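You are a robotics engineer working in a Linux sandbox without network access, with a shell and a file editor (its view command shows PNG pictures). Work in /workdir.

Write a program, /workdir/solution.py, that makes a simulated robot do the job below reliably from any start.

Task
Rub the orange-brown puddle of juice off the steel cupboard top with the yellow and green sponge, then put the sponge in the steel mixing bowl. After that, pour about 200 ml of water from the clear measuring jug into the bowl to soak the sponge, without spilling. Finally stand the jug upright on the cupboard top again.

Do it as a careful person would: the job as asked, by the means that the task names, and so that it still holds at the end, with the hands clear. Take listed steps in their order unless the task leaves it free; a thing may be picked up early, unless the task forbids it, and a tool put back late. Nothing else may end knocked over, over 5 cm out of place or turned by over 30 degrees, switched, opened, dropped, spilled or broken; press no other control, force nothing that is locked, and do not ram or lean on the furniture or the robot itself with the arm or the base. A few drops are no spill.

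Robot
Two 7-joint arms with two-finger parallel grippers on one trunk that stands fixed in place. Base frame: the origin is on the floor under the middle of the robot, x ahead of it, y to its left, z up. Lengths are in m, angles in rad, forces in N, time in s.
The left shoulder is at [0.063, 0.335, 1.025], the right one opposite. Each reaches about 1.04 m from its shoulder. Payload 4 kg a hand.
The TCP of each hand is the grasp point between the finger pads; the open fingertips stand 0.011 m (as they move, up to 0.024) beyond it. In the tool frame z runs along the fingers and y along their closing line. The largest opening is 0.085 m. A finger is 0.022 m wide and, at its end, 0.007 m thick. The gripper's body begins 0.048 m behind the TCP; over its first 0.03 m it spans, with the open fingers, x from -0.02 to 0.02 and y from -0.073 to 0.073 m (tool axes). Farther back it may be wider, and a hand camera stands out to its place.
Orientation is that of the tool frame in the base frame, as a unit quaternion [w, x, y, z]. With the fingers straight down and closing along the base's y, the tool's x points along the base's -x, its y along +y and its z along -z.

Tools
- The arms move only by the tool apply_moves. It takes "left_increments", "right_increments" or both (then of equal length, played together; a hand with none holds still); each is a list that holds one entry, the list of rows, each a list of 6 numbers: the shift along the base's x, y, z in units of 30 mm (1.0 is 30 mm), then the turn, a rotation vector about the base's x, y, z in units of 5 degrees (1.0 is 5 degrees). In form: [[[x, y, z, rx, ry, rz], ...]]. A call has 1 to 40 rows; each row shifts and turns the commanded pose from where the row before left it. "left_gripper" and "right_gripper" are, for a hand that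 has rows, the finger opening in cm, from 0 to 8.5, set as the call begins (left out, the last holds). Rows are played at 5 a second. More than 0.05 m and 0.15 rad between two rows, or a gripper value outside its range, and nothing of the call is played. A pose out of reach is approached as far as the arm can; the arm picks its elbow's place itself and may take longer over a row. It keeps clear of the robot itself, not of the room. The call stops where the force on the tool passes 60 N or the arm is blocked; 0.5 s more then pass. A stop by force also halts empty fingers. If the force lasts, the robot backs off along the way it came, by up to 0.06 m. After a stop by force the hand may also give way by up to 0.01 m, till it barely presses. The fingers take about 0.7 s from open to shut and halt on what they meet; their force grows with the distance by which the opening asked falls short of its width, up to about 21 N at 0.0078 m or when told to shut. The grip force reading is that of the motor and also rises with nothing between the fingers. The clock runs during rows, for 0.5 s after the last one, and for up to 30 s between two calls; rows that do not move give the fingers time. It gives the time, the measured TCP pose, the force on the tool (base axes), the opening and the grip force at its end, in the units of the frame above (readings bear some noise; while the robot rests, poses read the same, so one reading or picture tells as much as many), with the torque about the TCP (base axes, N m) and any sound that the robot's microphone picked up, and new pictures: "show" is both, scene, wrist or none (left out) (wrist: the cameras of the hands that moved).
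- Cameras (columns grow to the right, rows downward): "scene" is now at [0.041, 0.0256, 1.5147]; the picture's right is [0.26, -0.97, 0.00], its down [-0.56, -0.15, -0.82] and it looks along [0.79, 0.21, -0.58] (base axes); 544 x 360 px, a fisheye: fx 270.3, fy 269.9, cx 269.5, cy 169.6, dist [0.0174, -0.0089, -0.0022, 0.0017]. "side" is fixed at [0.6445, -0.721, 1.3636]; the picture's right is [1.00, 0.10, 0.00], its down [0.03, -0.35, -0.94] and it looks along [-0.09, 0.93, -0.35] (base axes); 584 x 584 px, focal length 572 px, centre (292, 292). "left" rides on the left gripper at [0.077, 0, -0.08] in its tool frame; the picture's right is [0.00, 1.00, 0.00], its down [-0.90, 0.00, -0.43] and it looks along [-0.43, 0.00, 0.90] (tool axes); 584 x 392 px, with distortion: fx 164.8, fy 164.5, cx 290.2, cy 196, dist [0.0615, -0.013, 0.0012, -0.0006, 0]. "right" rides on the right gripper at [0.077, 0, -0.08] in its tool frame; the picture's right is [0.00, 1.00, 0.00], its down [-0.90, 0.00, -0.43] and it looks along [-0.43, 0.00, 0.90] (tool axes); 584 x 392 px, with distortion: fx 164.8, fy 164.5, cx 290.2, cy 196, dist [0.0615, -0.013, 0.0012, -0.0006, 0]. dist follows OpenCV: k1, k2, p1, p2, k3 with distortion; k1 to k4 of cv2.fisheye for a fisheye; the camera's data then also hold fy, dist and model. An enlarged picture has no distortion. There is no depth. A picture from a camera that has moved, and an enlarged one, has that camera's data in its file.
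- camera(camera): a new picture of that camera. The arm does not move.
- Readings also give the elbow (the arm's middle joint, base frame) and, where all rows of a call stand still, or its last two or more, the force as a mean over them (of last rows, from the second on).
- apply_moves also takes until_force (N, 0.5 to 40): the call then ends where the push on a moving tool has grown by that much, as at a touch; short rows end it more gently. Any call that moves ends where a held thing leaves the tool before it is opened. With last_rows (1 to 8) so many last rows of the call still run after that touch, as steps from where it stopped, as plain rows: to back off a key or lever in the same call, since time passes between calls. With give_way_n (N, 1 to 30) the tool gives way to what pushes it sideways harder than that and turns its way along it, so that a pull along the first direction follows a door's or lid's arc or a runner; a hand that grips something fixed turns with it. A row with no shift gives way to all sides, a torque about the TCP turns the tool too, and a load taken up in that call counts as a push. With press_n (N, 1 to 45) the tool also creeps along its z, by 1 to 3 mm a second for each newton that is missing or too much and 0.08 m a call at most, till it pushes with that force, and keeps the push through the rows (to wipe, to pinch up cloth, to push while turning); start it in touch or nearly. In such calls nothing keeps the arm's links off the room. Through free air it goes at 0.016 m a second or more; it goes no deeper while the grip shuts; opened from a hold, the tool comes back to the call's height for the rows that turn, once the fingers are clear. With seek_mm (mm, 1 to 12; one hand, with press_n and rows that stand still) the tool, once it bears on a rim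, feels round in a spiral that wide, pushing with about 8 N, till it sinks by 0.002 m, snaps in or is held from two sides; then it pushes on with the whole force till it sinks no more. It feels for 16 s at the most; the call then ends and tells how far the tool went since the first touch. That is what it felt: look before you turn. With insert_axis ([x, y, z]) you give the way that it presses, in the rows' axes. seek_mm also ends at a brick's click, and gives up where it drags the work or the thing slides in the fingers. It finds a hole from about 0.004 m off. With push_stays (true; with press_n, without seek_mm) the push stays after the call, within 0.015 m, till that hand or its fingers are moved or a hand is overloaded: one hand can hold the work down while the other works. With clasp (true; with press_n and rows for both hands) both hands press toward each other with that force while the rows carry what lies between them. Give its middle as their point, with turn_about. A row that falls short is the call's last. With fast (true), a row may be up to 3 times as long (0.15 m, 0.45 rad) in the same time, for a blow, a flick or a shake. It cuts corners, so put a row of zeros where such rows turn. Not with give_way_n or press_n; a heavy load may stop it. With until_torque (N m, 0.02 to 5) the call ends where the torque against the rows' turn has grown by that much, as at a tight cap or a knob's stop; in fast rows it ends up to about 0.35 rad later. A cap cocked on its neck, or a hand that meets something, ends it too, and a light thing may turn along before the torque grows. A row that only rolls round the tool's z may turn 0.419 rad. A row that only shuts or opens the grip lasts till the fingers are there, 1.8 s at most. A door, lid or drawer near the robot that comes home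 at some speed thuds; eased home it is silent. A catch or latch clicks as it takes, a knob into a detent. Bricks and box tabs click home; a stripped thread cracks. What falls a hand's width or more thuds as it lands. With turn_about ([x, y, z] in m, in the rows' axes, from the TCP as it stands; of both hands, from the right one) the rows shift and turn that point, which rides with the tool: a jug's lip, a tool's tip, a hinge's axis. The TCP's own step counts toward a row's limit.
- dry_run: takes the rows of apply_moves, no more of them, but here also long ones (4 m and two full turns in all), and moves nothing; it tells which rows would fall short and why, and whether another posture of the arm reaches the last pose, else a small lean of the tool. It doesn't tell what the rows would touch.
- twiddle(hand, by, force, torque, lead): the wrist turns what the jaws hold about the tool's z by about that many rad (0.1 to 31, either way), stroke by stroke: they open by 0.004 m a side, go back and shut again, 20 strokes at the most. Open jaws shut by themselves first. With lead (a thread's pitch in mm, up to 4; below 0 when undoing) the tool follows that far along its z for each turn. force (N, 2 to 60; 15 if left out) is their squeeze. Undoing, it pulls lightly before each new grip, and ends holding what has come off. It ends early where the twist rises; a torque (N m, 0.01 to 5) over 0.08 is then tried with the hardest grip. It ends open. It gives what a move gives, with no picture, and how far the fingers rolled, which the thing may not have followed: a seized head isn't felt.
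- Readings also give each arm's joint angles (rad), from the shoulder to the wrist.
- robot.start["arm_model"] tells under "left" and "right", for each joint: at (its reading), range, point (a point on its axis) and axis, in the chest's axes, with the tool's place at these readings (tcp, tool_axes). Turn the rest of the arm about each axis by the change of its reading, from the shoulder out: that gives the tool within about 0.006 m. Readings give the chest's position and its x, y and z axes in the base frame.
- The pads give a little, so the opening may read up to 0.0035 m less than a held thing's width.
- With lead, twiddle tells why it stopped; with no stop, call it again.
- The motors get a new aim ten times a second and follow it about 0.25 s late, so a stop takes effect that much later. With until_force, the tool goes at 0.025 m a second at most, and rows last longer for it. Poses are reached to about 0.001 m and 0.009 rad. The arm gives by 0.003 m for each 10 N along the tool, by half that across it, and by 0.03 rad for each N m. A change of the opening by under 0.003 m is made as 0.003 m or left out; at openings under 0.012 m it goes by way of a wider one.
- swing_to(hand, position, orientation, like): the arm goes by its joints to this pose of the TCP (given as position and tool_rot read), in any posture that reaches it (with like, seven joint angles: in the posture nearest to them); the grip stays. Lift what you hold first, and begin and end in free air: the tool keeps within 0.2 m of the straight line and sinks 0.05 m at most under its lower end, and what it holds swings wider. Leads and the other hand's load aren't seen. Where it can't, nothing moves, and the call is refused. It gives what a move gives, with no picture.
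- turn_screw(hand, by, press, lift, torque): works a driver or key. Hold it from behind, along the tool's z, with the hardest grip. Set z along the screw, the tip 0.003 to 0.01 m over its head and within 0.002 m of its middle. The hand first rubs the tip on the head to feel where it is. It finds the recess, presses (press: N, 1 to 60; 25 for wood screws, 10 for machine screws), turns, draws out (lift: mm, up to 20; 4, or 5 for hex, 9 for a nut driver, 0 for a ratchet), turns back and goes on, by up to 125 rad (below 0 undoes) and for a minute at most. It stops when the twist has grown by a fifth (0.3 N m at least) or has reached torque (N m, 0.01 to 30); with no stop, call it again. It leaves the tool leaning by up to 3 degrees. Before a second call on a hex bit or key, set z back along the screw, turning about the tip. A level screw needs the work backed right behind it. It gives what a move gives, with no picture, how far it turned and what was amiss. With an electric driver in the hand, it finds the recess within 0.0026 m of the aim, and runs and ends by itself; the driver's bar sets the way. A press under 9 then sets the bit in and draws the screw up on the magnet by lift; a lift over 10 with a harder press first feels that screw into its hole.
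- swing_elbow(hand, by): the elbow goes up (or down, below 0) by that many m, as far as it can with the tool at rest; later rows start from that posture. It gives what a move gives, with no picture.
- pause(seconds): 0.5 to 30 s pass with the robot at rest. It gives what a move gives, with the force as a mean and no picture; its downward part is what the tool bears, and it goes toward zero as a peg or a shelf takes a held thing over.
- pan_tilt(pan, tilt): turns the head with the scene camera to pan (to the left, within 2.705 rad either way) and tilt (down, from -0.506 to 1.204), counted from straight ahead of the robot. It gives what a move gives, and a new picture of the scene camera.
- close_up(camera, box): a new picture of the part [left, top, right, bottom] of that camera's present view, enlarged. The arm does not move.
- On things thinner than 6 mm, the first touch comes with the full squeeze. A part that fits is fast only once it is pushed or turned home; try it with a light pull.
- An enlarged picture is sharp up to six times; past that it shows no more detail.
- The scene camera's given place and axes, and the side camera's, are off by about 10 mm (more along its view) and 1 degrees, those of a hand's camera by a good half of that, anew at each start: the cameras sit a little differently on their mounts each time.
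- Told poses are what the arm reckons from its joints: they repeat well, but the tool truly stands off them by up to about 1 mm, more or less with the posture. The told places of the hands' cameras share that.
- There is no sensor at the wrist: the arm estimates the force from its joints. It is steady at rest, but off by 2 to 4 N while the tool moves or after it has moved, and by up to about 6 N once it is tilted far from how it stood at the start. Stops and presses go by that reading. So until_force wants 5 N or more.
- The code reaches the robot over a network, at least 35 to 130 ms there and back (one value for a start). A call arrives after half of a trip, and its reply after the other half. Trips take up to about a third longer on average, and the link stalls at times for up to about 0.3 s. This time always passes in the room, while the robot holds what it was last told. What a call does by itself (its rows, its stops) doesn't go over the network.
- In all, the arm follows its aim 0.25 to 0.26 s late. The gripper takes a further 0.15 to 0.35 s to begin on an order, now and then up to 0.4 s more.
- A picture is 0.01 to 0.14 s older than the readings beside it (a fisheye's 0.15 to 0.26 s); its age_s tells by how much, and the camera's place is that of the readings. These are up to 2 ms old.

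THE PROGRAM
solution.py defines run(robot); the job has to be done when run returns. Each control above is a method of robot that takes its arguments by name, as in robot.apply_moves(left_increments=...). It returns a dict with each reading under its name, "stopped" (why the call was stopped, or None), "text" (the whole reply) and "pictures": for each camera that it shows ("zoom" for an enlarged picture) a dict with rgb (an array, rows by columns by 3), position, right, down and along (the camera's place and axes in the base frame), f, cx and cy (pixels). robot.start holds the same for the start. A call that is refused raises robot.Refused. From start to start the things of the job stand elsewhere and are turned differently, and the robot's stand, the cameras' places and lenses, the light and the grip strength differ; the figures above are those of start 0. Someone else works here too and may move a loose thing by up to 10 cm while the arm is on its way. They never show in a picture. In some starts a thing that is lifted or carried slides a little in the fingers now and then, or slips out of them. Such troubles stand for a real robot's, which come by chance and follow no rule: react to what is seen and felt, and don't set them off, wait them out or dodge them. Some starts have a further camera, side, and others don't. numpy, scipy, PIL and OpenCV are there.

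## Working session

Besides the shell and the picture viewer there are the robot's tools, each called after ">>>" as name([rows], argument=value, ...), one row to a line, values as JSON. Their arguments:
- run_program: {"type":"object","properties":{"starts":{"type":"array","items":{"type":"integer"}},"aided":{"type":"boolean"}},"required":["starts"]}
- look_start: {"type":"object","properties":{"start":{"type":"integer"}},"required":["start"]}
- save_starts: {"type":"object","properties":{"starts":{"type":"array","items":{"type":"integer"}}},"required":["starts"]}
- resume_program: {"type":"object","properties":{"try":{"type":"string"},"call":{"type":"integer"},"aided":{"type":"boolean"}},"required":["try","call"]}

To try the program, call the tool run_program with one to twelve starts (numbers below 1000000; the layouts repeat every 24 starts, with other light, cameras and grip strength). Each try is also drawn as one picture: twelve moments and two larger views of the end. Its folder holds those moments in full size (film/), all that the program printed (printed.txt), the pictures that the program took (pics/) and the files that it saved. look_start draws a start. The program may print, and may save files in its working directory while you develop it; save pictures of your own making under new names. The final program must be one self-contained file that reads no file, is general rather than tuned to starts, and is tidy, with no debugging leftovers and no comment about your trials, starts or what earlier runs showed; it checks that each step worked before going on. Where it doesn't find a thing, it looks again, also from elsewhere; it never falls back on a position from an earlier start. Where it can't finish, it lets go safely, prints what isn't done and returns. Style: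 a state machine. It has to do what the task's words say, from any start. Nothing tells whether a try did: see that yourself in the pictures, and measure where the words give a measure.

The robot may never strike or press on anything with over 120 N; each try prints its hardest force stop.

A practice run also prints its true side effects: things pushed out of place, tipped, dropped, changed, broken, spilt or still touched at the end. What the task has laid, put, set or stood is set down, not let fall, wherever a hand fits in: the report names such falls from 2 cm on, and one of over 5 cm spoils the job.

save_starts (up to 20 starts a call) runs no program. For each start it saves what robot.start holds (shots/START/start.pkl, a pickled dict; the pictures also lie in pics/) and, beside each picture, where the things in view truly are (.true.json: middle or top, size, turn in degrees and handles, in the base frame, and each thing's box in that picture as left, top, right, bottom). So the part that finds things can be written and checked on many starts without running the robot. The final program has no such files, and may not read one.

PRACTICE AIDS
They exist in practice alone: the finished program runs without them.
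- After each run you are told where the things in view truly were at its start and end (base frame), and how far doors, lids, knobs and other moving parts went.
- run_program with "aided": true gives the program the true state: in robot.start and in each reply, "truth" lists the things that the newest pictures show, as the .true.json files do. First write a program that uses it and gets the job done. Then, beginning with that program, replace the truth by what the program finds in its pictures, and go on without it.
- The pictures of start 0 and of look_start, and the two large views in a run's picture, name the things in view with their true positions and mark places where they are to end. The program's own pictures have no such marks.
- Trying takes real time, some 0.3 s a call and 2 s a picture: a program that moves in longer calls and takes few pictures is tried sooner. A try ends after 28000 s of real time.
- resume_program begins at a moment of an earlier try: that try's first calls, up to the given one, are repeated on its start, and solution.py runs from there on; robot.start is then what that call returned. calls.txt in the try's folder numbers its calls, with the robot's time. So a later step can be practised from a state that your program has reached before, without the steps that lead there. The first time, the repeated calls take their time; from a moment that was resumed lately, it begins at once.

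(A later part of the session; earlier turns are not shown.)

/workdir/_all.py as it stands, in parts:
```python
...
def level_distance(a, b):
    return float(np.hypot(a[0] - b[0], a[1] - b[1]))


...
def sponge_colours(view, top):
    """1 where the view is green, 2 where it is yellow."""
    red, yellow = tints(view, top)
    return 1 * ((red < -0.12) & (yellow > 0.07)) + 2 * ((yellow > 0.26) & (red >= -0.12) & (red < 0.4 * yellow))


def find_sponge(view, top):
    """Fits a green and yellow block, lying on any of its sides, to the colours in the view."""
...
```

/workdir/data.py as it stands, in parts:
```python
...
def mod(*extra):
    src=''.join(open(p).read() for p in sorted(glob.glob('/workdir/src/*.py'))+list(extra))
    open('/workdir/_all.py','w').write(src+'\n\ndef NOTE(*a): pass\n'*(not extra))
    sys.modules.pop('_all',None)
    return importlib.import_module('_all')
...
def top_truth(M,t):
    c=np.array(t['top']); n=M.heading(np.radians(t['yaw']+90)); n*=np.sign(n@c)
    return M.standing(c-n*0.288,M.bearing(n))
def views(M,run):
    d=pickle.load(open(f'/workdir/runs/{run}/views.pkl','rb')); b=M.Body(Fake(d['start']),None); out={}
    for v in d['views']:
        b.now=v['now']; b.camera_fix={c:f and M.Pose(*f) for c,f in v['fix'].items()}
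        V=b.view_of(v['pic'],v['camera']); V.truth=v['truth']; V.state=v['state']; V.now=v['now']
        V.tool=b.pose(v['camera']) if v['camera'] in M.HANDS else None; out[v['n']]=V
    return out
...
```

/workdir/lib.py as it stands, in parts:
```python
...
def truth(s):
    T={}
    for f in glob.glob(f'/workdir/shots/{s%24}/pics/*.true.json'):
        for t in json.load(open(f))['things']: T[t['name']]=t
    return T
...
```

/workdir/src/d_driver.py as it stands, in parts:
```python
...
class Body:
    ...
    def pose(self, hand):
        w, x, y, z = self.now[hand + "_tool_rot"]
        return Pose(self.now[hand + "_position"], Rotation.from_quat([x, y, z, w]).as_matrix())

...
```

```bash
cd /workdir; cat src/d_driver.py src/e_eyes.py; cat dev.py; cat exp/chaos.py; cat data.py
```

```text
# ------------------------------------------------------------------ driving the robot

SWING_PIECE = np.array([1.2, 0.8, 1.5, 0.8, 2.5, 1.2, 7.0])     # the most that each joint turns in one swing
TUCKED = np.array([0.05, 0.0, 1.2, 0.0, 1.89])                  # joints 2 to 6: the hand high and near the shoulder
PARKED = {"left": 2.0, "right": -2.0}                           # the azimuth in which a tucked arm is out of the way


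class Setback(Exception):
    """A step did not go as planned."""


class Missing(Setback):
    """A thing was not found from anywhere."""


class Body:
    """The robot's controls in metres and poses. Every move is checked for arrival."""

    def __init__(self, robot, world):
        self.robot, self.world, self.now = robot, world, robot.start
        self.arms = {hand: Arm(robot.start, hand) for hand in HANDS}
        self.camera_fix = {}

    def call(self, control, **arguments):
        try:
            reply = getattr(self.robot, control)(**arguments)
        except self.robot.Refused as refusal:
            raise Setback(f"{control} was refused ({refusal})") from refusal
        if "left_position" in reply:
            self.now = reply
        return reply

    def pose(self, hand):
        w, x, y, z = self.now[hand + "_tool_rot"]
        return Pose(self.now[hand + "_position"], Rotation.from_quat([x, y, z, w]).as_matrix())

    def joints(self, hand):
        return np.array(self.now[hand + "_joint angles"], float)

    def width(self, hand):
        return self.now[hand + "_width"]

    def squeeze(self, hand):
        return self.now[hand + "_finger_force"]

    def rows(self, hand, poses, step, spin):
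        rows, here = [], self.pose(hand)
        for pose in poses:
            shift, rotation = pose.p - here.p, turn_of(pose.R @ here.R.T)
            count = max(1, int(np.ceil(max(np.linalg.norm(shift) / step, np.linalg.norm(rotation) / spin))))
            rows += [np.concatenate([shift / 0.03, rotation / (5 * DEG)]) / count] * count
            here = pose
        return [row.tolist() for row in rows]

    def play(self, hand, rows, opening=None, **options):
        """Plays rows; returns why they were stopped, or None."""
        if opening is not None:
            options[hand + "_gripper"] = round(opening * 100, 2)
        for i in range(0, len(rows), 40):
            stopped = self.call("apply_moves", **{hand + "_increments": [rows[i:i + 40]]}, **options)["stopped"]
            if stopped:
                return stopped
        return None

    def is_at(self, hand, pose, within):
        return self.pose(hand).is_near(pose, within, 4 * DEG)

    def move(self, hand, poses, step=0.035, spin=0.12, opening=None, rest=0, within=0.008, **options):
        """Goes straight through the poses, by `step` m and `spin` rad a row at the most."""
        stopped = self.play(hand, self.rows(hand, poses, step, spin) + [[0.0] * 6] * rest, opening, **options)
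        if stopped:
            raise Setback(f"the {hand} hand was stopped ({stopped})")
        if not self.is_at(hand, poses[-1], within):
            raise Setback(f"the {hand} hand fell short")

    def feel_down(self, hand, pose, force):
        """Goes slowly toward the pose; tells whether it touched something on the way."""
        return bool(self.play(hand, self.rows(hand, [pose], 0.003, 0.02), until_force=force))

    def rub(self, hand, poses, force):
        """Presses down with that force and keeps it while going level through the poses."""
        press = dict(press_n=force, insert_axis=[0, 0, -1])
        stopped = self.play(hand, [[0.0] * 6] * 6, **press)
        height = self.pose(hand).p[2]
        level = [Pose(at_height(pose.p, height), pose.R) for pose in poses]
        stopped = stopped or self.play(hand, self.rows(hand, level, 0.013, 0.05), **press)
        if stopped:
            raise Setback(f"the rubbing was stopped ({stopped})")

    def grip(self, hand, opening):
        if abs(self.width(hand) - opening) > 0.003:
            self.play(hand, [[0.0] * 6] * 7, opening)

    def raise_elbow(self, hand):
        if self.arms[hand].swivel(self.joints(hand)[None])[0] > 0.6:
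            self.call("swing_elbow", hand=hand, by=0.1)

    def swing(self, hand, q):
        """Goes by the joints to the posture q, in pieces that keep the tool near its arc."""
        arm, begin = self.arms[hand], self.joints(hand)
        if np.abs(q - begin).max() < 0.4 and self.is_at(hand, arm.tool_at(q), 0.015):
            return
        count = int(np.ceil((np.abs(q - begin) / SWING_PIECE).max()))
        for like in np.linspace(begin, q, count + 1)[1:]:
            pose = arm.tool_at(like)
            x, y, z, w = Rotation.from_matrix(pose.R).as_quat().tolist()
            stopped = self.call("swing_to", hand=hand, position=pose.p.tolist(), orientation=[w, x, y, z],
                                like=like.tolist())["stopped"]
            if stopped or not self.is_at(hand, pose, 0.02):
                raise Setback(f"the {hand} arm's swing did not arrive ({stopped})")

    def tucked(self, hand, azimuth, roll):
        """The tucked posture that points that way, with this reading of the last joint."""
        return np.append((np.append(azimuth, TUCKED) * self.arms[hand].sign[:6]), roll)

    def ways_up(self, hand, q):
        """Ways from the posture q to a tucked one: at once, or the arm first and then the wrist."""
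        arm = self.arms[hand]
        azimuth = bearing(arm.forward(q[None])[2][0, 5] - arm.shoulder)
        tucked = self.tucked(hand, np.clip(azimuth, *sorted([PARKED[hand], -0.3 * PARKED[hand]])), q[6])
        return [[tucked], [np.append(tucked[:4], q[4:]), tucked]]

    def travel(self, hand, q):
        """Swings the empty hand to the posture q: straight if that is short and clear, else tucked."""
        arm, here = self.arms[hand], self.joints(hand)
        routes = [[q]] if abs(q[0] - here[0]) < 0.9 else []
        routes += [up + down[::-1] + [q] for up in self.ways_up(hand, here) for down in self.ways_up(hand, q)]
        for route in routes:
            way = np.vstack([np.linspace(a, b, 30) for a, b in zip([here] + route, route)])
            gaps = self.world.clearance(*arm.spheres(way, hand_spheres(self.width(hand))))
            if gaps.min() > min(0.04, gaps[0], gaps[-1]) - 0.01:
                for posture in route:
                    self.swing(hand, posture)
                return
        raise Setback(f"no clear way for the {hand} arm")

    def park(self, hand):
        q = self.tucked(hand, PARKED[hand], self.joints(hand)[6])
        if np.linalg.norm(self.arms[hand].tool_at(q).p - self.pose(hand).p) > 0.03:
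            self.travel(hand, q)

    def take_up(self, plan):
        """Brings a hand to the beginning of its plan, with the other arm out of the way."""
        self.park(other(plan.hand))
        self.travel(plan.hand, plan.q)

    def view_of(self, picture, camera):
        view = View(picture, camera, self.camera_fix.get(camera))
        for hand, arm in self.arms.items():
            spheres = hand_spheres(self.width(hand))
            if hand == camera:
                spheres = spheres[(spheres[:, 2] > -0.09) & (spheres[:, 0] < 0.05)]
                view.hide(self.pose(hand).apply(spheres[:, :3]), spheres[:, 3] + 0.002)
            else:
                centres, radii = arm.spheres(self.joints(hand)[None], spheres, 10)
                view.hide(centres[0], radii + 0.008)
        return view

    def picture(self, camera):
        return self.call("camera", camera=camera)["pictures"][camera]

    def look(self, camera):
        return self.view_of(self.picture(camera), camera)

    def look_at(self, point, aside=0.0, lower=0.0):
        """Turns the head to a point, or past it by these angles, and takes its picture."""
        line = point - HEAD
        return self.turn_head(bearing(line) + aside, np.arctan2(-line[2], np.hypot(line[0], line[1])) + lower)

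    def turn_head(self, pan, tilt):
        reply = self.call("pan_tilt", pan=float(np.clip(pan, -2.7, 2.7)), tilt=float(np.clip(tilt, -0.5, 1.2)))
        return self.view_of(reply["pictures"]["scene"], "scene")

    def enlarge(self, view, points):
        """A close-up of the part of the camera's present view that holds the points."""
        pixels = view.project(points)
        middle = (pixels.min(0) + pixels.max(0)) / 2
        half = np.maximum(np.ptp(pixels, axis=0) / 2, 20)
        box = np.clip([middle - half, middle + half], 0, [view.width, view.height]).astype(int)
        if np.diff(box, axis=0).min() < 20:
            raise Setback("the thing is out of the camera's view")
        reply = self.call("close_up", camera=view.camera, box=box.ravel().tolist())
        return self.view_of(reply["pictures"]["zoom"], view.camera)


# ------------------------------------------------------------------ looking, and looking again

JUG_BOX = np.vstack([circle(0.115, 0, 12), circle(0.115, JUG_H, 12)])
CLEAR_FIT, FAINT_FIT = 0.4, 0.3
HEAD_TURNS = ((0, 0), (-0.8, -0.35), (-1.1, 0.3), (1.1, 0.3), (0.8, -0.35))     # they put a thing in each corner


class Eyes:
    """Takes the pictures in which things are found. Where one fails, it looks from elsewhere."""

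    def __init__(self, body, planner):
        self.body, self.world, self.planner = body, body.world, planner

    def calibrate_hand(self, hand, picture):
        """Sets a hand's camera right by a picture of its open fingers."""
        self.body.camera_fix[hand] = hand_camera_fix(View(picture, hand), self.body.pose(hand))

    def calibrate_head(self, place):
        """Sets the head's camera right: the puddle, near that place, has to stay put as the head turns."""
        views = [self.body.look_at(place, *offset) for offset in HEAD_TURNS]
        patches = [find_puddle(view, self.world.top) for view in views]
        self.body.camera_fix["scene"] = head_camera_fix(place, [
            (view, patch.mean(0)) for view, patch in zip(views, patches)
            if patch is not None and level_distance(patch.mean(0), place) < 0.1])

    def top(self):
        """A view of the head that shows the top, and the top's pose."""
        for pan in (self.body.now["head pan, tilt"][0], 0.0, 0.7, -0.7, 1.4, -1.4):
            view = self.body.turn_head(pan, 0.7)
            top = find_top(view)
            if top is not None:
                return view, top
        raise Missing("the cupboard top is not to be seen")

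    def head_view(self, along=0.0):
        for hand in HANDS:
            self.body.park(hand)
        return self.body.look_at(self.world.top.apply([TOP_DEPTH / 2, along, 0]))

    def other_views(self):
        for along in (-0.35, 0.35):
            yield self.head_view(along)
        for along in (0.0, -0.3, 0.3):
            plan = best_plan(self.planner.overlook(self.world.top.apply([TOP_DEPTH / 2, along, 0])))
            if plan:
                self.body.take_up(plan)
                yield self.body.look(plan.hand)

    def search(self, name, find, view):
        """What `find` finds in this view or, with both hands empty, in any other."""
        for view in itertools.chain([view], self.other_views()):
            found = find(view, self.world.top)
            if found is not None:
                return found
        raise Missing(f"the {name} is not to be seen")

    def find_jug(self, view, top):
        """The standing jug, anywhere in a camera's present view, or None."""
        for place in jug_candidates(view, top):
            jug = fit_jug(self.body.enlarge(view, place + JUG_BOX), standing(place, 0), any_yaw=True)
            NOTE('jug', view.camera, jug)
            if jug.fit > CLEAR_FIT:
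                return jug
        return None

    def jug_again(self, view):
        """The jug if a camera's present view shows it where it is thought to stand, else None."""
        thought = self.world.jug
        jug = fit_jug(self.body.enlarge(view, thought.apply(JUG_BOX)), thought)
        NOTE('jug', view.camera, jug, thought)
        return jug if jug.fit > FAINT_FIT and level_distance(jug.pose.p, thought.p) < 0.025 else None

    def glance_around(self):
        """Brings the bowl's and the jug's places up to date, as far as the head sees them."""
        world = self.world
        bowl = find_bowl_again([self.body.look_at(world.bowl)], world.bowl)
        if bowl is not None:
            world.bowl = bowl
        view = self.body.look_at(world.jug.p)
        jug = self.jug_again(view) or self.find_jug(view, world.top)
        if jug is not None and level_distance(jug.pose.p, world.jug.p) < 0.15:
            world.jug = jug.upright

    def bowl_again(self, hand):
        """The bowl's place, by the head's camera and that hand's together."""
        place = find_bowl_again([self.body.look_at(self.world.bowl), self.body.look(hand)], self.world.bowl)
        if place is None:
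            raise Setback("the bowl is not to be seen")
        return place


# ---- DEV HOOKS
import pickle as _pickle, time as _time, traceback as _tb
np.set_printoptions(precision=3, suppress=True, linewidth=200)
_T, _S = {}, dict(n=0, body=None, log=None, views=[])
_call = Body.call
def _spy(self, control, **k):
    _S['body'] = self
    r = _call(self, control, **k); _S['n'] += 1
    for t in r.get('truth', []) or []:
        old = _T.get(t['name']); _T[t['name']] = t
        if old and 'centre' in t and np.linalg.norm(np.subtract(t['centre'], old['centre'])) > 0.012:
            _w('   truth: %s %s -> %s yaw %s' % (t['name'], old['centre'], t['centre'], t.get('yaw')))
    if control in ('apply_moves', 'swing_to'):
        h = k.get('hand') or ('left' if 'left_increments' in k else 'right')
        rows = k.get(h + '_increments')
        _w('   #%d %.1f %s %s n=%s %s p=%s w=%.4f g=%.1f F=%s q=%s %s' % (_S['n'], r['time_s'], control[:5], h[0], rows and len(rows[0]),
           {a: b for a, b in k.items() if a in ('until_force', 'press_n', h + '_gripper')} or '', np.array(r[h + '_position']), r[h + '_width'], r[h + '_finger_force'],
           np.array(r[h + '_contact_force']).round(0), np.array(r[h + '_joint angles']).round(2), r['stopped'] or ''))
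        for line in r['text'].splitlines():
            if any(w in line for w in ('sound', 'short', 'thud', 'heard')): _w('      text: ' + line[:200])
    job = _S.get('job')
    if job and job.held and r.get('pictures') and control != 'close_up':
        for t in r.get('truth', []) or []:
            if t['name'] == ('sponge' if job.held == 'sponge' else 'measuring jug'):
                tool = self.pose(job.hand).inverse()
                _w('inhand %s %s %s' % (job.held, _mm(tool.apply(t['centre'])), (_mm(tool.apply(t['handles'][0])), t['tilt']) if 'handles' in t else ''))
    for cam, p in (r.get('pictures') or {}).items():
        _w('   #%d picture %s %s' % (_S['n'], control, k.get('camera', '')))
        _S['views'].append(dict(n=_S['n'], camera=k.get('camera', 'scene'), pic=dict(p), truth=dict(_T), state=_S.get('state'), fix={c: f and (f.p, f.R) for c, f in self.camera_fix.items()},
                                now={a: b for a, b in self.now.items() if a not in ('pictures', 'text', 'truth')}))
    return r
Body.call = _spy
def _w(s):
    if _S['log'] is None: _S['log'] = open('log.txt', 'w')
    _S['log'].write(s + '\n'); _S['log'].flush()
def _mm(v): return (np.asarray(v) * 1000).round(1)
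def NOTE(tag, *a):
    try:
        if tag == 'state':
            _S['state'] = a[0]; _S['job'] = a[1]; _w('== %s  t=%.0f call=%d' % (a[0], a[1].body.now['time_s'], _S['n']))
        elif tag == 'sponge':
            cam, f, fit = a; s = 'sponge %s fit %.2f' % (cam, fit)
            if f:
                s += ' at %s yaw %.0f size %s' % (f.pose.p, f.pose.yaw / DEG, f.size)
                if 'sponge' in _T: s += ' err %s' % _mm((f.pose.p - _T['sponge']['centre'])[:2])
            _w(s)
        elif tag == 'bowl':
            cam, p, fit, seen = a; s = 'bowl %s %s fit %.2f seen %.2f' % (cam, p, fit, seen)
            if 'steel mixing bowl' in _T: s += ' err %s' % _mm((p - _T['steel mixing bowl']['centre'])[:2])
            _w(s)
        elif tag == 'jug':
            cam, j = a[:2]; s = 'jug %s %s yaw %.1f tilt %.1f fit %.2f level %.4f (%.0f ml) wfit %.2f' % (cam, j.pose.p, j.pose.yaw / DEG, j.pose.tilt / DEG, j.fit, j.level, water_volume(j.level), j.water_fit)
            if len(a) > 2: s += ' | moved %s %s' % (_mm(j.pose.p - a[2].p), (turn_of(a[2].R.T @ j.pose.R) / DEG).round(1))
            if 'measuring jug' in _T:
                t = _T['measuring jug']; s += ' | err handle %s centre %s yaw %.1f truetilt %s' % (_mm(j.pose.apply([-0.0945, 0, 0.08]) - t['handles'][0]), _mm(j.pose.apply([-0.0145, 0, 0.072]) - t['centre']), wrap(j.pose.yaw - np.pi - t['yaw'] * DEG) / DEG, t.get('tilt'))
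            _w(s)
        elif tag == 'gauge':
            _w('gauge %.0f ml wfit %.2f' % (a[0], a[1]))
        elif tag == 'top':
            s = 'top %s %.1f' % (a[0].p, a[0].yaw / DEG)
            if 'steel cupboard top' in _T: s += ' err %s' % _mm((a[0].apply([0.288, 0, 0]) - _T['steel cupboard top']['top'])[:2])
            _w(s)
        elif tag == 'peak':
            _w('peak told %.2f' % (a[0].last_tilt / DEG))
        else:
            _w(tag + ' ' + ' '.join(str(np.round(x, 3)) if isinstance(x, (float, np.ndarray)) else str(x) for x in a))
    except Exception:
        _w('NOTE failed ' + _tb.format_exc()[-300:])
PEAK = False
_run = run
def run(robot):
    for t in robot.start.get('truth', []) or []: _T[t['name']] = t
    try:
        _run(robot)
    except Exception:
        _w(_tb.format_exc()); print(_tb.format_exc()[-500:])
    finally:
        _pickle.dump(dict(views=_S['views'], start={k: v for k, v in robot.start.items() if k != 'pictures'}), open('views.pkl', 'wb'))

# ---- emulated troubles
import zlib as _z
_C = dict(rng=None, n=collections.Counter())
def _shift(lo=0.05):
    r = _C['rng']; return heading(r.uniform(0, 2 * np.pi)) * r.uniform(lo, 0.1)
def _off(top, p, margin):
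    for _ in range(50):
        d = _shift()
        if on_top(top, p + d, -margin): return d
    return 0 * d
_search = Eyes.search
def _search2(self, name, find, view):
    f = _search(self, name, find, view); job = _S['job']; r = _C['rng']
    key = (name, STOWED in job.done); _C['n'][key] += 1
    if _C['n'][key] > 1 or name == 'juice' or key not in _C['which']: return f
    p = f if name == 'bowl' else f.pose.p
    d = _off(self.world.top, p, dict(bowl=0.14, jug=0.13, sponge=0.08)[name]); yaw = r.uniform(-0.5, 0.5)
    _w('CHAOS %s %s %.0f' % (key, _mm(d), yaw / DEG))
    if name == 'bowl': return f + d
    if name == 'jug': return Jug(standing(p + d, f.pose.yaw + yaw), f.level, f.fit, f.water_fit)
    return Sponge(standing(p + d, f.pose.yaw + yaw), f.size)
Eyes.search = _search2
_enter = Job.enter
def _enter2(self, state):
    if state.__name__ == _C['drop'] and self.held == 'sponge':
        _w('CHAOS drop in ' + _C['drop']); _C['drop'] = None
        self.body.grip(self.hand, OPEN); self.body.grip(self.hand, SPONGE_SQUASH * self.sponge.size[1])
    if state.__name__ == 'carry_jug' and _C['slide']:
        _C['slide'] = False; r = _C['rng']; v = np.array([r.uniform(-6, 6), r.uniform(-2, 2), 0]) * DEG
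        _w('CHAOS slide %s' % (v / DEG)); self.hold = Pose(turn(v) @ [0.096, 0, -0.105] - [0.096, 0, -0.105] - UP * 0.008, turn(v)) * self.hold
    return _enter(self, state)
Job.enter = _enter2
_run2 = run
def run(robot):
    r = _C['rng'] = np.random.default_rng(_z.crc32(np.ascontiguousarray(robot.start['pictures']['scene']['rgb']).tobytes()))
    _C['which'] = [k for k in [('sponge', False), ('jug', False), ('bowl', False), ('jug', True), ('bowl', True)] if r.random() < 0.6]
    _C['drop'] = r.choice(['wipe', 'check_top', 'stow_sponge', 'none']); _C["slide"] = r.random() < 0.2
    _run2(robot)
import pickle,glob,sys,importlib,types,numpy as np
def mod(*extra):
    src=''.join(open(p).read() for p in sorted(glob.glob('/workdir/src/*.py'))+list(extra))
    open('/workdir/_all.py','w').write(src+'\n\ndef NOTE(*a): pass\n'*(not extra))
    sys.modules.pop('_all',None)
    return importlib.import_module('_all')
class Fake:
    def __init__(s,start): s.start=start
def survey(M):
    out={}
    for f in sorted(glob.glob('/workdir/runs/01[234]_start*/data.pkl')):
        s=int(f.split('start')[1].split('/')[0]); d=pickle.load(open(f,'rb'))
        b=M.Body(Fake(d['start']),None); V={}
        for tag,pic,now in d['views']:
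            b.now=now; V.setdefault(tag,[]).append(b.view_of(pic,'scene'))
        out[s]=(V,d['truth'],d['start'])
    return dict(sorted(out.items()))
def jug_truth(M,t):
    a=np.radians(t['yaw']); return M.standing(np.array(t['handles'][0])-0.0945*M.heading(a), a+np.pi)
def top_truth(M,t):
    c=np.array(t['top']); n=M.heading(np.radians(t['yaw']+90)); n*=np.sign(n@c)
    return M.standing(c-n*0.288,M.bearing(n))
def views(M,run):
    d=pickle.load(open(f'/workdir/runs/{run}/views.pkl','rb')); b=M.Body(Fake(d['start']),None); out={}
    for v in d['views']:
        b.now=v['now']; b.camera_fix={c:f and M.Pose(*f) for c,f in v['fix'].items()}
        V=b.view_of(v['pic'],v['camera']); V.truth=v['truth']; V.state=v['state']; V.now=v['now']
        V.tool=b.pose(v['camera']) if v['camera'] in M.HANDS else None; out[v['n']]=V
    return out
def draw(V,pts,col=(255,0,0),im=None,k=1):
    import cv2
    if im is None:
        im=V.rgb.copy(); im[V.hidden]=im[V.hidden]*0.8+np.array([0,0,50])
        im=cv2.resize(im,None,fx=k,fy=k,interpolation=cv2.INTER_CUBIC)
    for u,v in V.project(np.reshape(pts,(-1,3))):
        if abs(u)<5000: cv2.circle(im,(int((u+.5)*k-.5+.5),int((v+.5)*k-.5+.5)),0 if k==1 else 1,col,-1)
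    return im
```

```bash
cd /workdir; ls runs | tail -30; grep -E "^(==|sponge|CHAOS|inbowl|   truth: sponge)" runs/049_start201678/log.txt | head -70 | cut -c1-170; cat runs/049_start201678/printed.txt
```

```text
043_start253425
043_start288790
043_start5207
043_start614941
043_start702060
043_start973564
043_start974314
044_start614941
044_start974314
045_start974314
046_start974314
047_start974314
048_start58
048_start60
048_start63
048_start69
048_start900009
048_start974314
049_start201678
049_start49
049_start5207
049_start57
049_start58
049_start60
049_start61
049_start614941
049_start64
049_start67
049_start68
049_start974314
== begin  t=0 call=0
== look_around  t=0 call=0
== measure_puddle  t=22 call=8
== survey  t=33 call=14
CHAOS ('jug', False) [58.5  4.8  0. ] -11
CHAOS ('bowl', False) [14.5 54.4  0. ] -4
== fetch_sponge  t=34 call=16
sponge scene fit 0.70 at [ 0.49  -0.222  0.9  ] yaw -58 size [0.09  0.06  0.032] err [ 3.8 -2.8]
== grip_sponge  t=58 call=20
sponge left fit 0.96 at [ 0.486 -0.219  0.9  ] yaw -56 size [0.09  0.06  0.032] err [0.2 0.5]
== grip_sponge  t=61 call=22
sponge left fit 0.96 at [ 0.487 -0.221  0.9  ] yaw -56 size [0.09  0.06  0.032] err [ 0.7 -1.9]
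   truth: sponge [0.487, -0.22, 0.916] -> [0.485, -0.219, 0.941] yaw None
== go_on  t=72 call=27
== wipe  t=72 call=27
   truth: sponge [0.485, -0.219, 0.941] -> [0.477, -0.089, 0.954] yaw None
   truth: sponge [0.477, -0.089, 0.954] -> [0.478, -0.09, 0.919] yaw None
   truth: sponge [0.478, -0.09, 0.916] -> [0.603, -0.043, 0.916] yaw None
   truth: sponge [0.603, -0.043, 0.916] -> [0.536, -0.104, 0.916] yaw None
   truth: sponge [0.536, -0.104, 0.916] -> [0.503, -0.123, 0.916] yaw None
   truth: sponge [0.503, -0.123, 0.916] -> [0.493, -0.126, 0.948] yaw None
== check_top  t=101 call=39
   truth: sponge [0.493, -0.126, 0.948] -> [0.557, 0.13, 1.078] yaw None
== go_on  t=106 call=42
CHAOS drop in stow_sponge
   truth: sponge [0.557, 0.13, 1.078] -> [0.565, 0.161, 0.916] yaw None
== stow_sponge  t=112 call=44
== recover  t=114 call=45
== go_on  t=117 call=46
== survey  t=117 call=46
inbowl scene 0.129
== fetch_sponge  t=128 call=51
sponge scene fit 0.89 at [0.571 0.161 0.9  ] yaw -68 size [0.09  0.06  0.032] err [5.6 0.4]
== grip_sponge  t=146 call=54
sponge right fit 0.95 at [0.566 0.164 0.9  ] yaw -67 size [0.09  0.06  0.032] err [1.1 2.9]
== grip_sponge  t=149 call=56
sponge right fit 0.83 at [0.609 0.423 0.9  ] yaw -48 size [0.09  0.032 0.06 ] err [ 44.1 262.5]
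== recover  t=149 call=57
== go_on  t=153 call=59
== survey  t=153 call=59
inbowl scene 0.122
== fetch_sponge  t=166 call=65
sponge scene fit 0.90 at [0.569 0.161 0.9  ] yaw -67 size [0.09  0.06  0.032] err [4.  0.3]
== grip_sponge  t=178 call=68
sponge right fit 0.94 at [0.567 0.163 0.9  ] yaw -67 size [0.09  0.06  0.032] err [1.7 1.9]
== grip_sponge  t=181 call=70
sponge right fit 0.84 at [0.609 0.422 0.9  ] yaw -46 size [0.09  0.032 0.06 ] err [ 44.2 260.9]
== recover  t=181 call=71
== go_on  t=186 call=73
== survey  t=186 call=73
inbowl scene 0.118
== fetch_sponge  t=198 call=79
sponge scene fit 0.90 at [0.569 0.162 0.9  ] yaw -69 size [0.09  0.06  0.032] err [3.9 1.2]
== grip_sponge  t=211 call=82
sponge right fit 0.95 at [0.566 0.164 0.9  ] yaw -68 size [0.09  0.06  0.032] err [1.5 2.8]
== grip_sponge  t=213 call=84
sponge right fit 0.85 at [0.612 0.434 0.9  ] yaw -31 size [0.09  0.032 0.06 ] err [ 47.4 273.5]
== recover  t=213 call=85
== go_on  t=217 call=87
== survey  t=217 call=87
inbowl scene 0.125
== fetch_sponge  t=230 call=93
sponge scene fit 0.90 at [0.569 0.162 0.9  ] yaw -65 size [0.09  0.06  0.032] err [3.5 1.3]
== grip_sponge  t=244 call=97
sponge right fit 0.95 at [0.566 0.164 0.9  ] yaw -68 size [0.09  0.06  0.032] err [1.2 3.2]
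== grip_sponge  t=247 call=99
sponge right fit 0.90 at [0.607 0.436 0.9  ] yaw -53 size [0.09  0.032 0.06 ] err [ 41.7 274.7]
== recover  t=247 call=100
== go_on  t=251 call=102
== survey  t=251 call=102
stow_sponge: the sponge is no longer in the hand
grip_sponge: no way to take the sponge
grip_sponge: no way to take the sponge
grip_sponge: no way to take the sponge
grip_sponge: no way to take the sponge
carry_jug: the bowl is not to be seen
Poured about 199 ml.
```

```bash
cd /workdir; grep -E "^(==|sponge|CHAOS|inbowl|   truth: sponge)" runs/049_start57/log.txt | head -30 | cut -c1-170; cat runs/049_start57/printed.txt; echo; grep -hE "^sponge (left|right)" runs/04[4-9]_*/log.txt | awk '{print $4}' | sort -n | uniq -c
```

```text
== begin  t=0 call=0
== look_around  t=0 call=0
== measure_puddle  t=17 call=6
== survey  t=28 call=12
CHAOS ('jug', False) [-31.1 -59.5   0. ] 26
CHAOS ('bowl', False) [54.2 -2.6  0. ] -12
== fetch_sponge  t=30 call=14
sponge scene fit 0.92 at [0.828 0.362 0.9  ] yaw -110 size [0.09  0.06  0.032] err [4.5 3.7]
CHAOS ('sponge', False) [-53.5  60.7   0. ] -4
== grip_sponge  t=49 call=17
sponge left fit 0.93 at [0.823 0.361 0.9  ] yaw -110 size [0.09  0.06  0.032] err [0.1 2.5]
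== grip_sponge  t=52 call=19
sponge left fit 0.94 at [0.824 0.36  0.9  ] yaw -111 size [0.09  0.06  0.032] err [1.1 1.7]
== grip_sponge  t=56 call=21
sponge left fit 0.69 at [0.832 0.342 0.9  ] yaw -16 size [0.09  0.06  0.032] err [  8.7 -16.5]
== grip_sponge  t=62 call=23
sponge left fit 0.96 at [0.824 0.359 0.9  ] yaw -106 size [0.09  0.06  0.032] err [0.5 1.4]
== grip_sponge  t=67 call=25
sponge left fit 0.90 at [0.821 0.358 0.9  ] yaw -107 size [0.09  0.06  0.032] err [-1.8  0.1]
== grip_sponge  t=71 call=27
sponge left fit 0.94 at [0.822 0.359 0.9  ] yaw -105 size [0.09  0.06  0.032] err [-0.5  1.3]
   truth: sponge [0.827, 0.358, 0.917] -> [0.824, 0.36, 0.943] yaw None
== go_on  t=81 call=32
== wipe  t=81 call=32
   truth: sponge [0.824, 0.36, 0.942] -> [0.568, 0.297, 0.955] yaw None
   truth: sponge [0.568, 0.297, 0.955] -> [0.569, 0.296, 0.92] yaw None
   truth: sponge [0.569, 0.296, 0.918] -> [0.488, 0.341, 0.916] yaw None
   truth: sponge [0.488, 0.341, 0.916] -> [0.507, 0.383, 0.916] yaw None
   truth: sponge [0.507, 0.383, 0.916] -> [0.582, 0.363, 0.916] yaw None
   truth: sponge [0.582, 0.363, 0.916] -> [0.587, 0.361, 0.953] yaw None
check_top: the sponge is no longer in the hand
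Poured about 200 ml.

      5 0.50
      1 0.61
      1 0.62
      1 0.69
      1 0.81
      2 0.83
      1 0.84
      1 0.85
      1 0.86
      2 0.90
      1 0.91
      1 0.92
     10 0.93
     17 0.94
     15 0.95
     24 0.96
      9 0.97
      1 0.98
```

```bash
cd /workdir; cat > /tmp/v1.py <<'E'
import sys; sys.path.insert(0,'/workdir')
import data, numpy as np, cv2
from PIL import Image
M=data.mod()
ims=[]
for run,n in (('049_start201678',57),('049_start57',22)):
    V=data.views(M,run)[n]
    top=data.top_truth(M,V.truth['steel cupboard top'])
    c=M.sponge_colours(V,top)
    im=V.rgb.copy(); im[V.hidden]=im[V.hidden]*0.6+np.array([0,0,80])
    m=np.zeros_like(im); m[c==1]=(0,255,0); m[c==2]=(255,255,0); m[V.hidden]=(0,0,100)
    ims.append(np.hstack([im,m]))
Image.fromarray(np.vstack(ims)).save('/workdir/v/sp1.png')
E
python /tmp/v1.py
```

```text
(no output)
```

View /workdir/v/sp1.png

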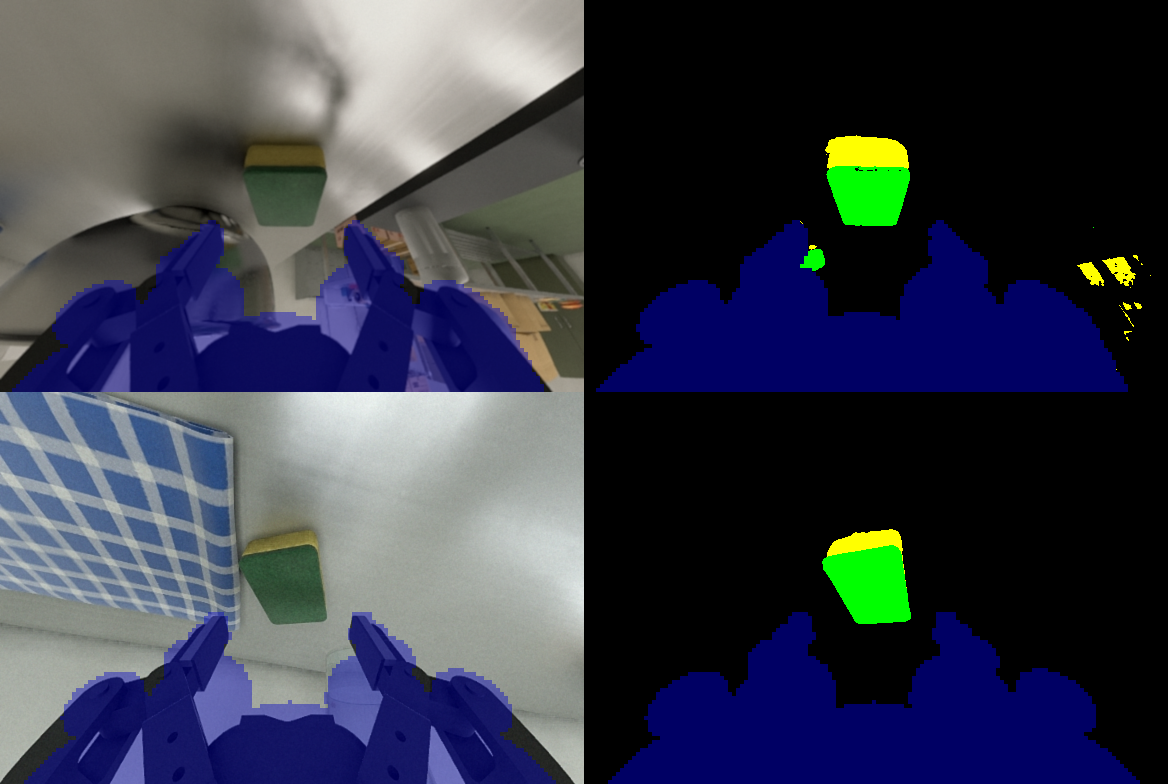

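```bash
cd /workdir; cat > exp/sf.py <<'E'
import sys,glob,time; sys.path.insert(0,'/workdir')
import data, numpy as np
from multiprocessing import Pool
M=data.mod()
def one(run):
    out=[]
    try: Vs=data.views(M,run)
    except Exception as e: return out
    for n,V in Vs.items():
        if V.state not in('grip_sponge','survey','fetch_sponge') or 'sponge' not in V.truth or 'steel cupboard top' not in V.truth: continue
        if V.state!='grip_sponge' and V.width!=544 and V.camera=='scene': continue
        top=data.top_truth(M,V.truth['steel cupboard top']); t=V.truth['sponge']
        if abs(t['centre'][2]-0.916)>0.02: continue
        if 'steel mixing bowl' in V.truth and M.level_distance(t['centre'],V.truth['steel mixing bowl']['centre'])<0.1: continue
        fit=[0]
        def NOTE(tag,*a): fit[0]=a[2]
        M.NOTE=NOTE
        t0=time.process_time(); f=M.find_sponge(V,top); dt=time.process_time()-t0
        e=M.level_distance(f.pose.p,t['centre'])*1000 if f else -1
        out.append((run,n,V.camera,V.state,fit[0],e,f and f.pose.yaw/M.DEG,t.get('yaw'),dt))
    return out
runs=[p.split('/')[-2] for r in sys.argv[1:] for p in sorted(glob.glob(f'/workdir/runs/{r}_*/views.pkl'))]
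with Pool(4) as P: R=[x for o in P.map(one,runs) for x in o]
for cam in (('scene',),('left','right')):
    r=[x for x in R if x[2] in cam]; e=np.array([x[5] for x in r]); f=np.array([x[4] for x in r])
    print(cam,len(r),'err med %.1f p90 %.1f'%(np.median(e),np.percentile(e,90)),'fit med %.2f p5 %.2f'%(np.median(f),np.percentile(f,5)),'t %.2f'%np.mean([x[8] for x in r]))
    for x in r:
        if x[5]<0 or x[5]>(14 if cam[0]=='scene' else 6) or x[4]<(0.6 if cam[0]=='scene' else 0.88): print('  ',x[0],x[1],x[2],x[3],'fit %.2f err %.0f'%x[4:6],x[6] and round(x[6]),x[7])
E
nproc; ls runs | cut -c1-3 | uniq | tr '\n' ' '; time python exp/sf.py 041 042 048 049
```

```text
2
003 004 005 006 007 008 009 010 011 012 013 014 015 016 017 018 019 020 021 022 023 024 025 026 027 028 029 030 031 032 033 034 035 036 037 038 039 040 041 042 043 044 045 046 047 048 049 ('scene',) 125 err med 3.3 p90 8.4 fit med 0.85 p5 0.50 t 0.21
   042_start49 17 scene survey fit 0.50 err -1 None None
   042_start49 45 scene survey fit 0.50 err -1 None None
   042_start49 78 scene survey fit 0.50 err -1 None None
   042_start58 17 scene survey fit 0.50 err -1 None None
   042_start58 47 scene survey fit 0.58 err 19 -61 None
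   042_start60 16 scene survey fit 0.50 err -1 None None
   042_start60 44 scene survey fit 0.50 err -1 None None
   042_start61 15 scene survey fit 0.50 err -1 None None
   042_start61 54 scene survey fit 0.50 err -1 None None
   042_start62 16 scene survey fit 0.50 err -1 None None
   042_start62 47 scene survey fit 0.50 err -1 None None
   042_start63 17 scene survey fit 0.50 err -1 None None
   042_start63 47 scene survey fit 0.50 err -1 None None
   042_start64 11 scene survey fit 0.50 err -1 None None
   042_start64 44 scene survey fit 0.50 err -1 None None
   042_start66 15 scene survey fit 0.50 err -1 None None
   042_start67 16 scene survey fit 0.50 err -1 None None
   042_start67 43 scene survey fit 0.50 err -1 None None
   042_start68 17 scene survey fit 0.50 err -1 None None
   042_start68 51 scene survey fit 0.50 err -1 None None
   042_start69 17 scene survey fit 0.50 err -1 None None
   042_start69 47 scene survey fit 0.50 err -1 None None
   042_start70 17 scene survey fit 0.91 err 26 -166 None
   042_start70 42 scene survey fit 0.82 err 27 145 None
   048_start58 23 scene survey fit 0.50 err -1 None None
   048_start60 22 scene survey fit 0.50 err -1 None None
   048_start63 23 scene survey fit 0.50 err -1 None None
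   048_start69 23 scene survey fit 0.50 err -1 None None
   048_start900009 20 scene survey fit 0.78 err 44 -172 None
   048_start974314 24 scene survey fit 0.50 err -1 None None
   049_start201678 16 scene survey fit 0.50 err -1 None None
   049_start201678 51 scene survey fit 0.50 err -1 None None
   049_start201678 65 scene survey fit 0.50 err -1 None None
   049_start201678 79 scene survey fit 0.50 err -1 None None
   049_start201678 93 scene survey fit 0.50 err -1 None None
   049_start201678 108 scene survey fit 0.50 err -1 None None
   049_start201678 128 scene survey fit 0.50 err -1 None None
   049_start49 17 scene survey fit 0.50 err -1 None None
   049_start49 45 scene survey fit 0.50 err -1 None None
   049_start49 78 scene survey fit 0.50 err -1 None None
   049_start49 79 scene survey fit 0.50 err -1 None None
   049_start5207 18 scene survey fit 0.50 err -1 None None
   049_start5207 55 scene survey fit 0.50 err -1 None None
   049_start57 14 scene survey fit 0.89 err 43 -169 None
   049_start57 56 scene survey fit 0.50 err -1 None None
   049_start58 17 scene survey fit 0.50 err -1 None None
   049_start58 53 scene survey fit 0.50 err -1 None None
   049_start60 16 scene survey fit 0.50 err -1 None None
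   049_start60 44 scene survey fit 0.50 err -1 None None
   049_start61 15 scene survey fit 0.50 err -1 None None
   049_start61 54 scene survey fit 0.50 err -1 None None
   049_start614941 16 scene survey fit 0.50 err -1 None None
   049_start614941 45 scene survey fit 0.50 err -1 None None
   049_start64 11 scene survey fit 0.50 err -1 None None
   049_start64 44 scene survey fit 0.50 err -1 None None
   049_start67 16 scene survey fit 0.50 err -1 None None
   049_start67 41 scene survey fit 0.50 err -1 None None
   049_start68 17 scene survey fit 0.50 err -1 None None
   049_start68 19 scene survey fit 0.50 err -1 None None
   049_start974314 18 scene survey fit 0.50 err -1 None None
   049_start974314 46 scene survey fit 0.91 err 22 -63 None
('left', 'right') 137 err med 2.0 p90 4.0 fit med 0.95 p5 0.83 t 0.40
   042_start67 22 right grip_sponge fit 0.65 err 15 142 None
   042_start67 24 right grip_sponge fit 0.70 err 13 144 None
   042_start67 49 right grip_sponge fit 0.75 err 3 -50 None
   049_start201678 57 right grip_sponge fit 0.84 err 266 -50 None
   049_start201678 71 right grip_sponge fit 0.84 err 265 -46 None
   049_start201678 85 right grip_sponge fit 0.85 err 276 -34 None
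   049_start201678 100 right grip_sponge fit 0.90 err 278 -53 None
   049_start201678 114 right grip_sponge fit 0.81 err 6 -71 None
   049_start67 22 right grip_sponge fit 0.62 err 14 141 None
   049_start67 47 right grip_sponge fit 0.61 err 16 166 None
   049_start67 51 right grip_sponge fit 0.81 err 2 -51 None
real	0m53.010s
user	1m35.135s
sys	0m5.366s
```

```bash
cd /workdir; sed -i "s/V.width!=544 and V.camera=='scene'/V.model!='fisheye' and V.camera=='scene'/" exp/sf.py; cat > /tmp/v1.py <<'E'
import sys; sys.path.insert(0,'/workdir')
import data, numpy as np, cv2
from PIL import Image
M=data.mod()
ims=[]
for run,n in (('042_start67',22),('042_start67',49),('049_start67',47)):
    V=data.views(M,run)[n]
    top=data.top_truth(M,V.truth['steel cupboard top'])
    c=M.sponge_colours(V,top)
    im=V.rgb.copy()
    m=np.zeros_like(im); m[c==1]=(0,255,0); m[c==2]=(255,255,0); m[V.hidden]=(0,0,100)
    ims.append(np.hstack([im,m])[40:300])
Image.fromarray(np.vstack(ims)).save('/workdir/v/sp1.png')
E
python /tmp/v1.py; grep -E "^(==|sponge|CHAOS|inbowl|   truth: sponge)" runs/049_start67/log.txt | head -40 | cut -c1-170
```

```text
== begin  t=0 call=0
== look_around  t=0 call=0
== measure_puddle  t=21 call=8
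== survey  t=32 call=14
CHAOS ('bowl', False) [87.2  2.8  0. ] 12
== fetch_sponge  t=34 call=16
sponge scene fit 0.90 at [ 0.618 -0.36   0.9  ] yaw -58 size [0.09  0.06  0.032] err [ 5.4 -5. ]
== grip_sponge  t=48 call=19
sponge right fit 0.94 at [ 0.612 -0.353  0.9  ] yaw -56 size [0.09  0.06  0.032] err [-0.9  2. ]
== grip_sponge  t=51 call=21
sponge right fit 0.62 at [ 0.619 -0.342  0.9  ] yaw 141 size [0.09  0.06  0.032] err [ 6.3 12.5]
   truth: sponge [0.626, -0.35, 0.916] -> [0.624, -0.351, 0.944] yaw None
== go_on  t=64 call=26
CHAOS drop in wipe
   truth: sponge [0.624, -0.351, 0.944] -> [0.62, -0.345, 0.916] yaw None
== wipe  t=70 call=28
== recover  t=76 call=32
== go_on  t=82 call=35
== survey  t=82 call=35
== fetch_sponge  t=96 call=41
sponge scene fit 0.92 at [ 0.624 -0.349  0.9  ] yaw -53 size [0.09  0.06  0.032] err [ 3.8 -3.7]
== grip_sponge  t=110 call=44
sponge right fit 0.94 at [ 0.619 -0.343  0.9  ] yaw -52 size [0.09  0.06  0.032] err [-1.5  1.6]
== grip_sponge  t=113 call=46
sponge right fit 0.61 at [ 0.62  -0.329  0.9  ] yaw 166 size [0.09  0.06  0.032] err [ 0.3 16.1]
== grip_sponge  t=119 call=48
sponge right fit 0.96 at [ 0.618 -0.344  0.9  ] yaw -53 size [0.09  0.06  0.032] err [-1.6  0.8]
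== grip_sponge  t=122 call=50
sponge right fit 0.81 at [ 0.618 -0.343  0.9  ] yaw -51 size [0.09  0.06  0.032] err [-1.8  1.6]
   truth: sponge [0.623, -0.347, 0.916] -> [0.623, -0.349, 0.942] yaw None
== go_on  t=134 call=55
== wipe  t=134 call=55
   truth: sponge [0.623, -0.349, 0.942] -> [0.65, -0.006, 0.954] yaw None
   truth: sponge [0.65, -0.006, 0.954] -> [0.65, -0.005, 0.92] yaw None
   truth: sponge [0.65, -0.005, 0.916] -> [0.627, -0.099, 0.916] yaw None
   truth: sponge [0.627, -0.099, 0.916] -> [0.58, -0.089, 0.916] yaw None
   truth: sponge [0.58, -0.089, 0.916] -> [0.581, -0.01, 0.916] yaw None
   truth: sponge [0.581, -0.01, 0.916] -> [0.578, -0.002, 0.949] yaw None
== check_top  t=165 call=65
   truth: sponge [0.578, -0.002, 0.949] -> [0.615, 0.128, 1.079] yaw None
```

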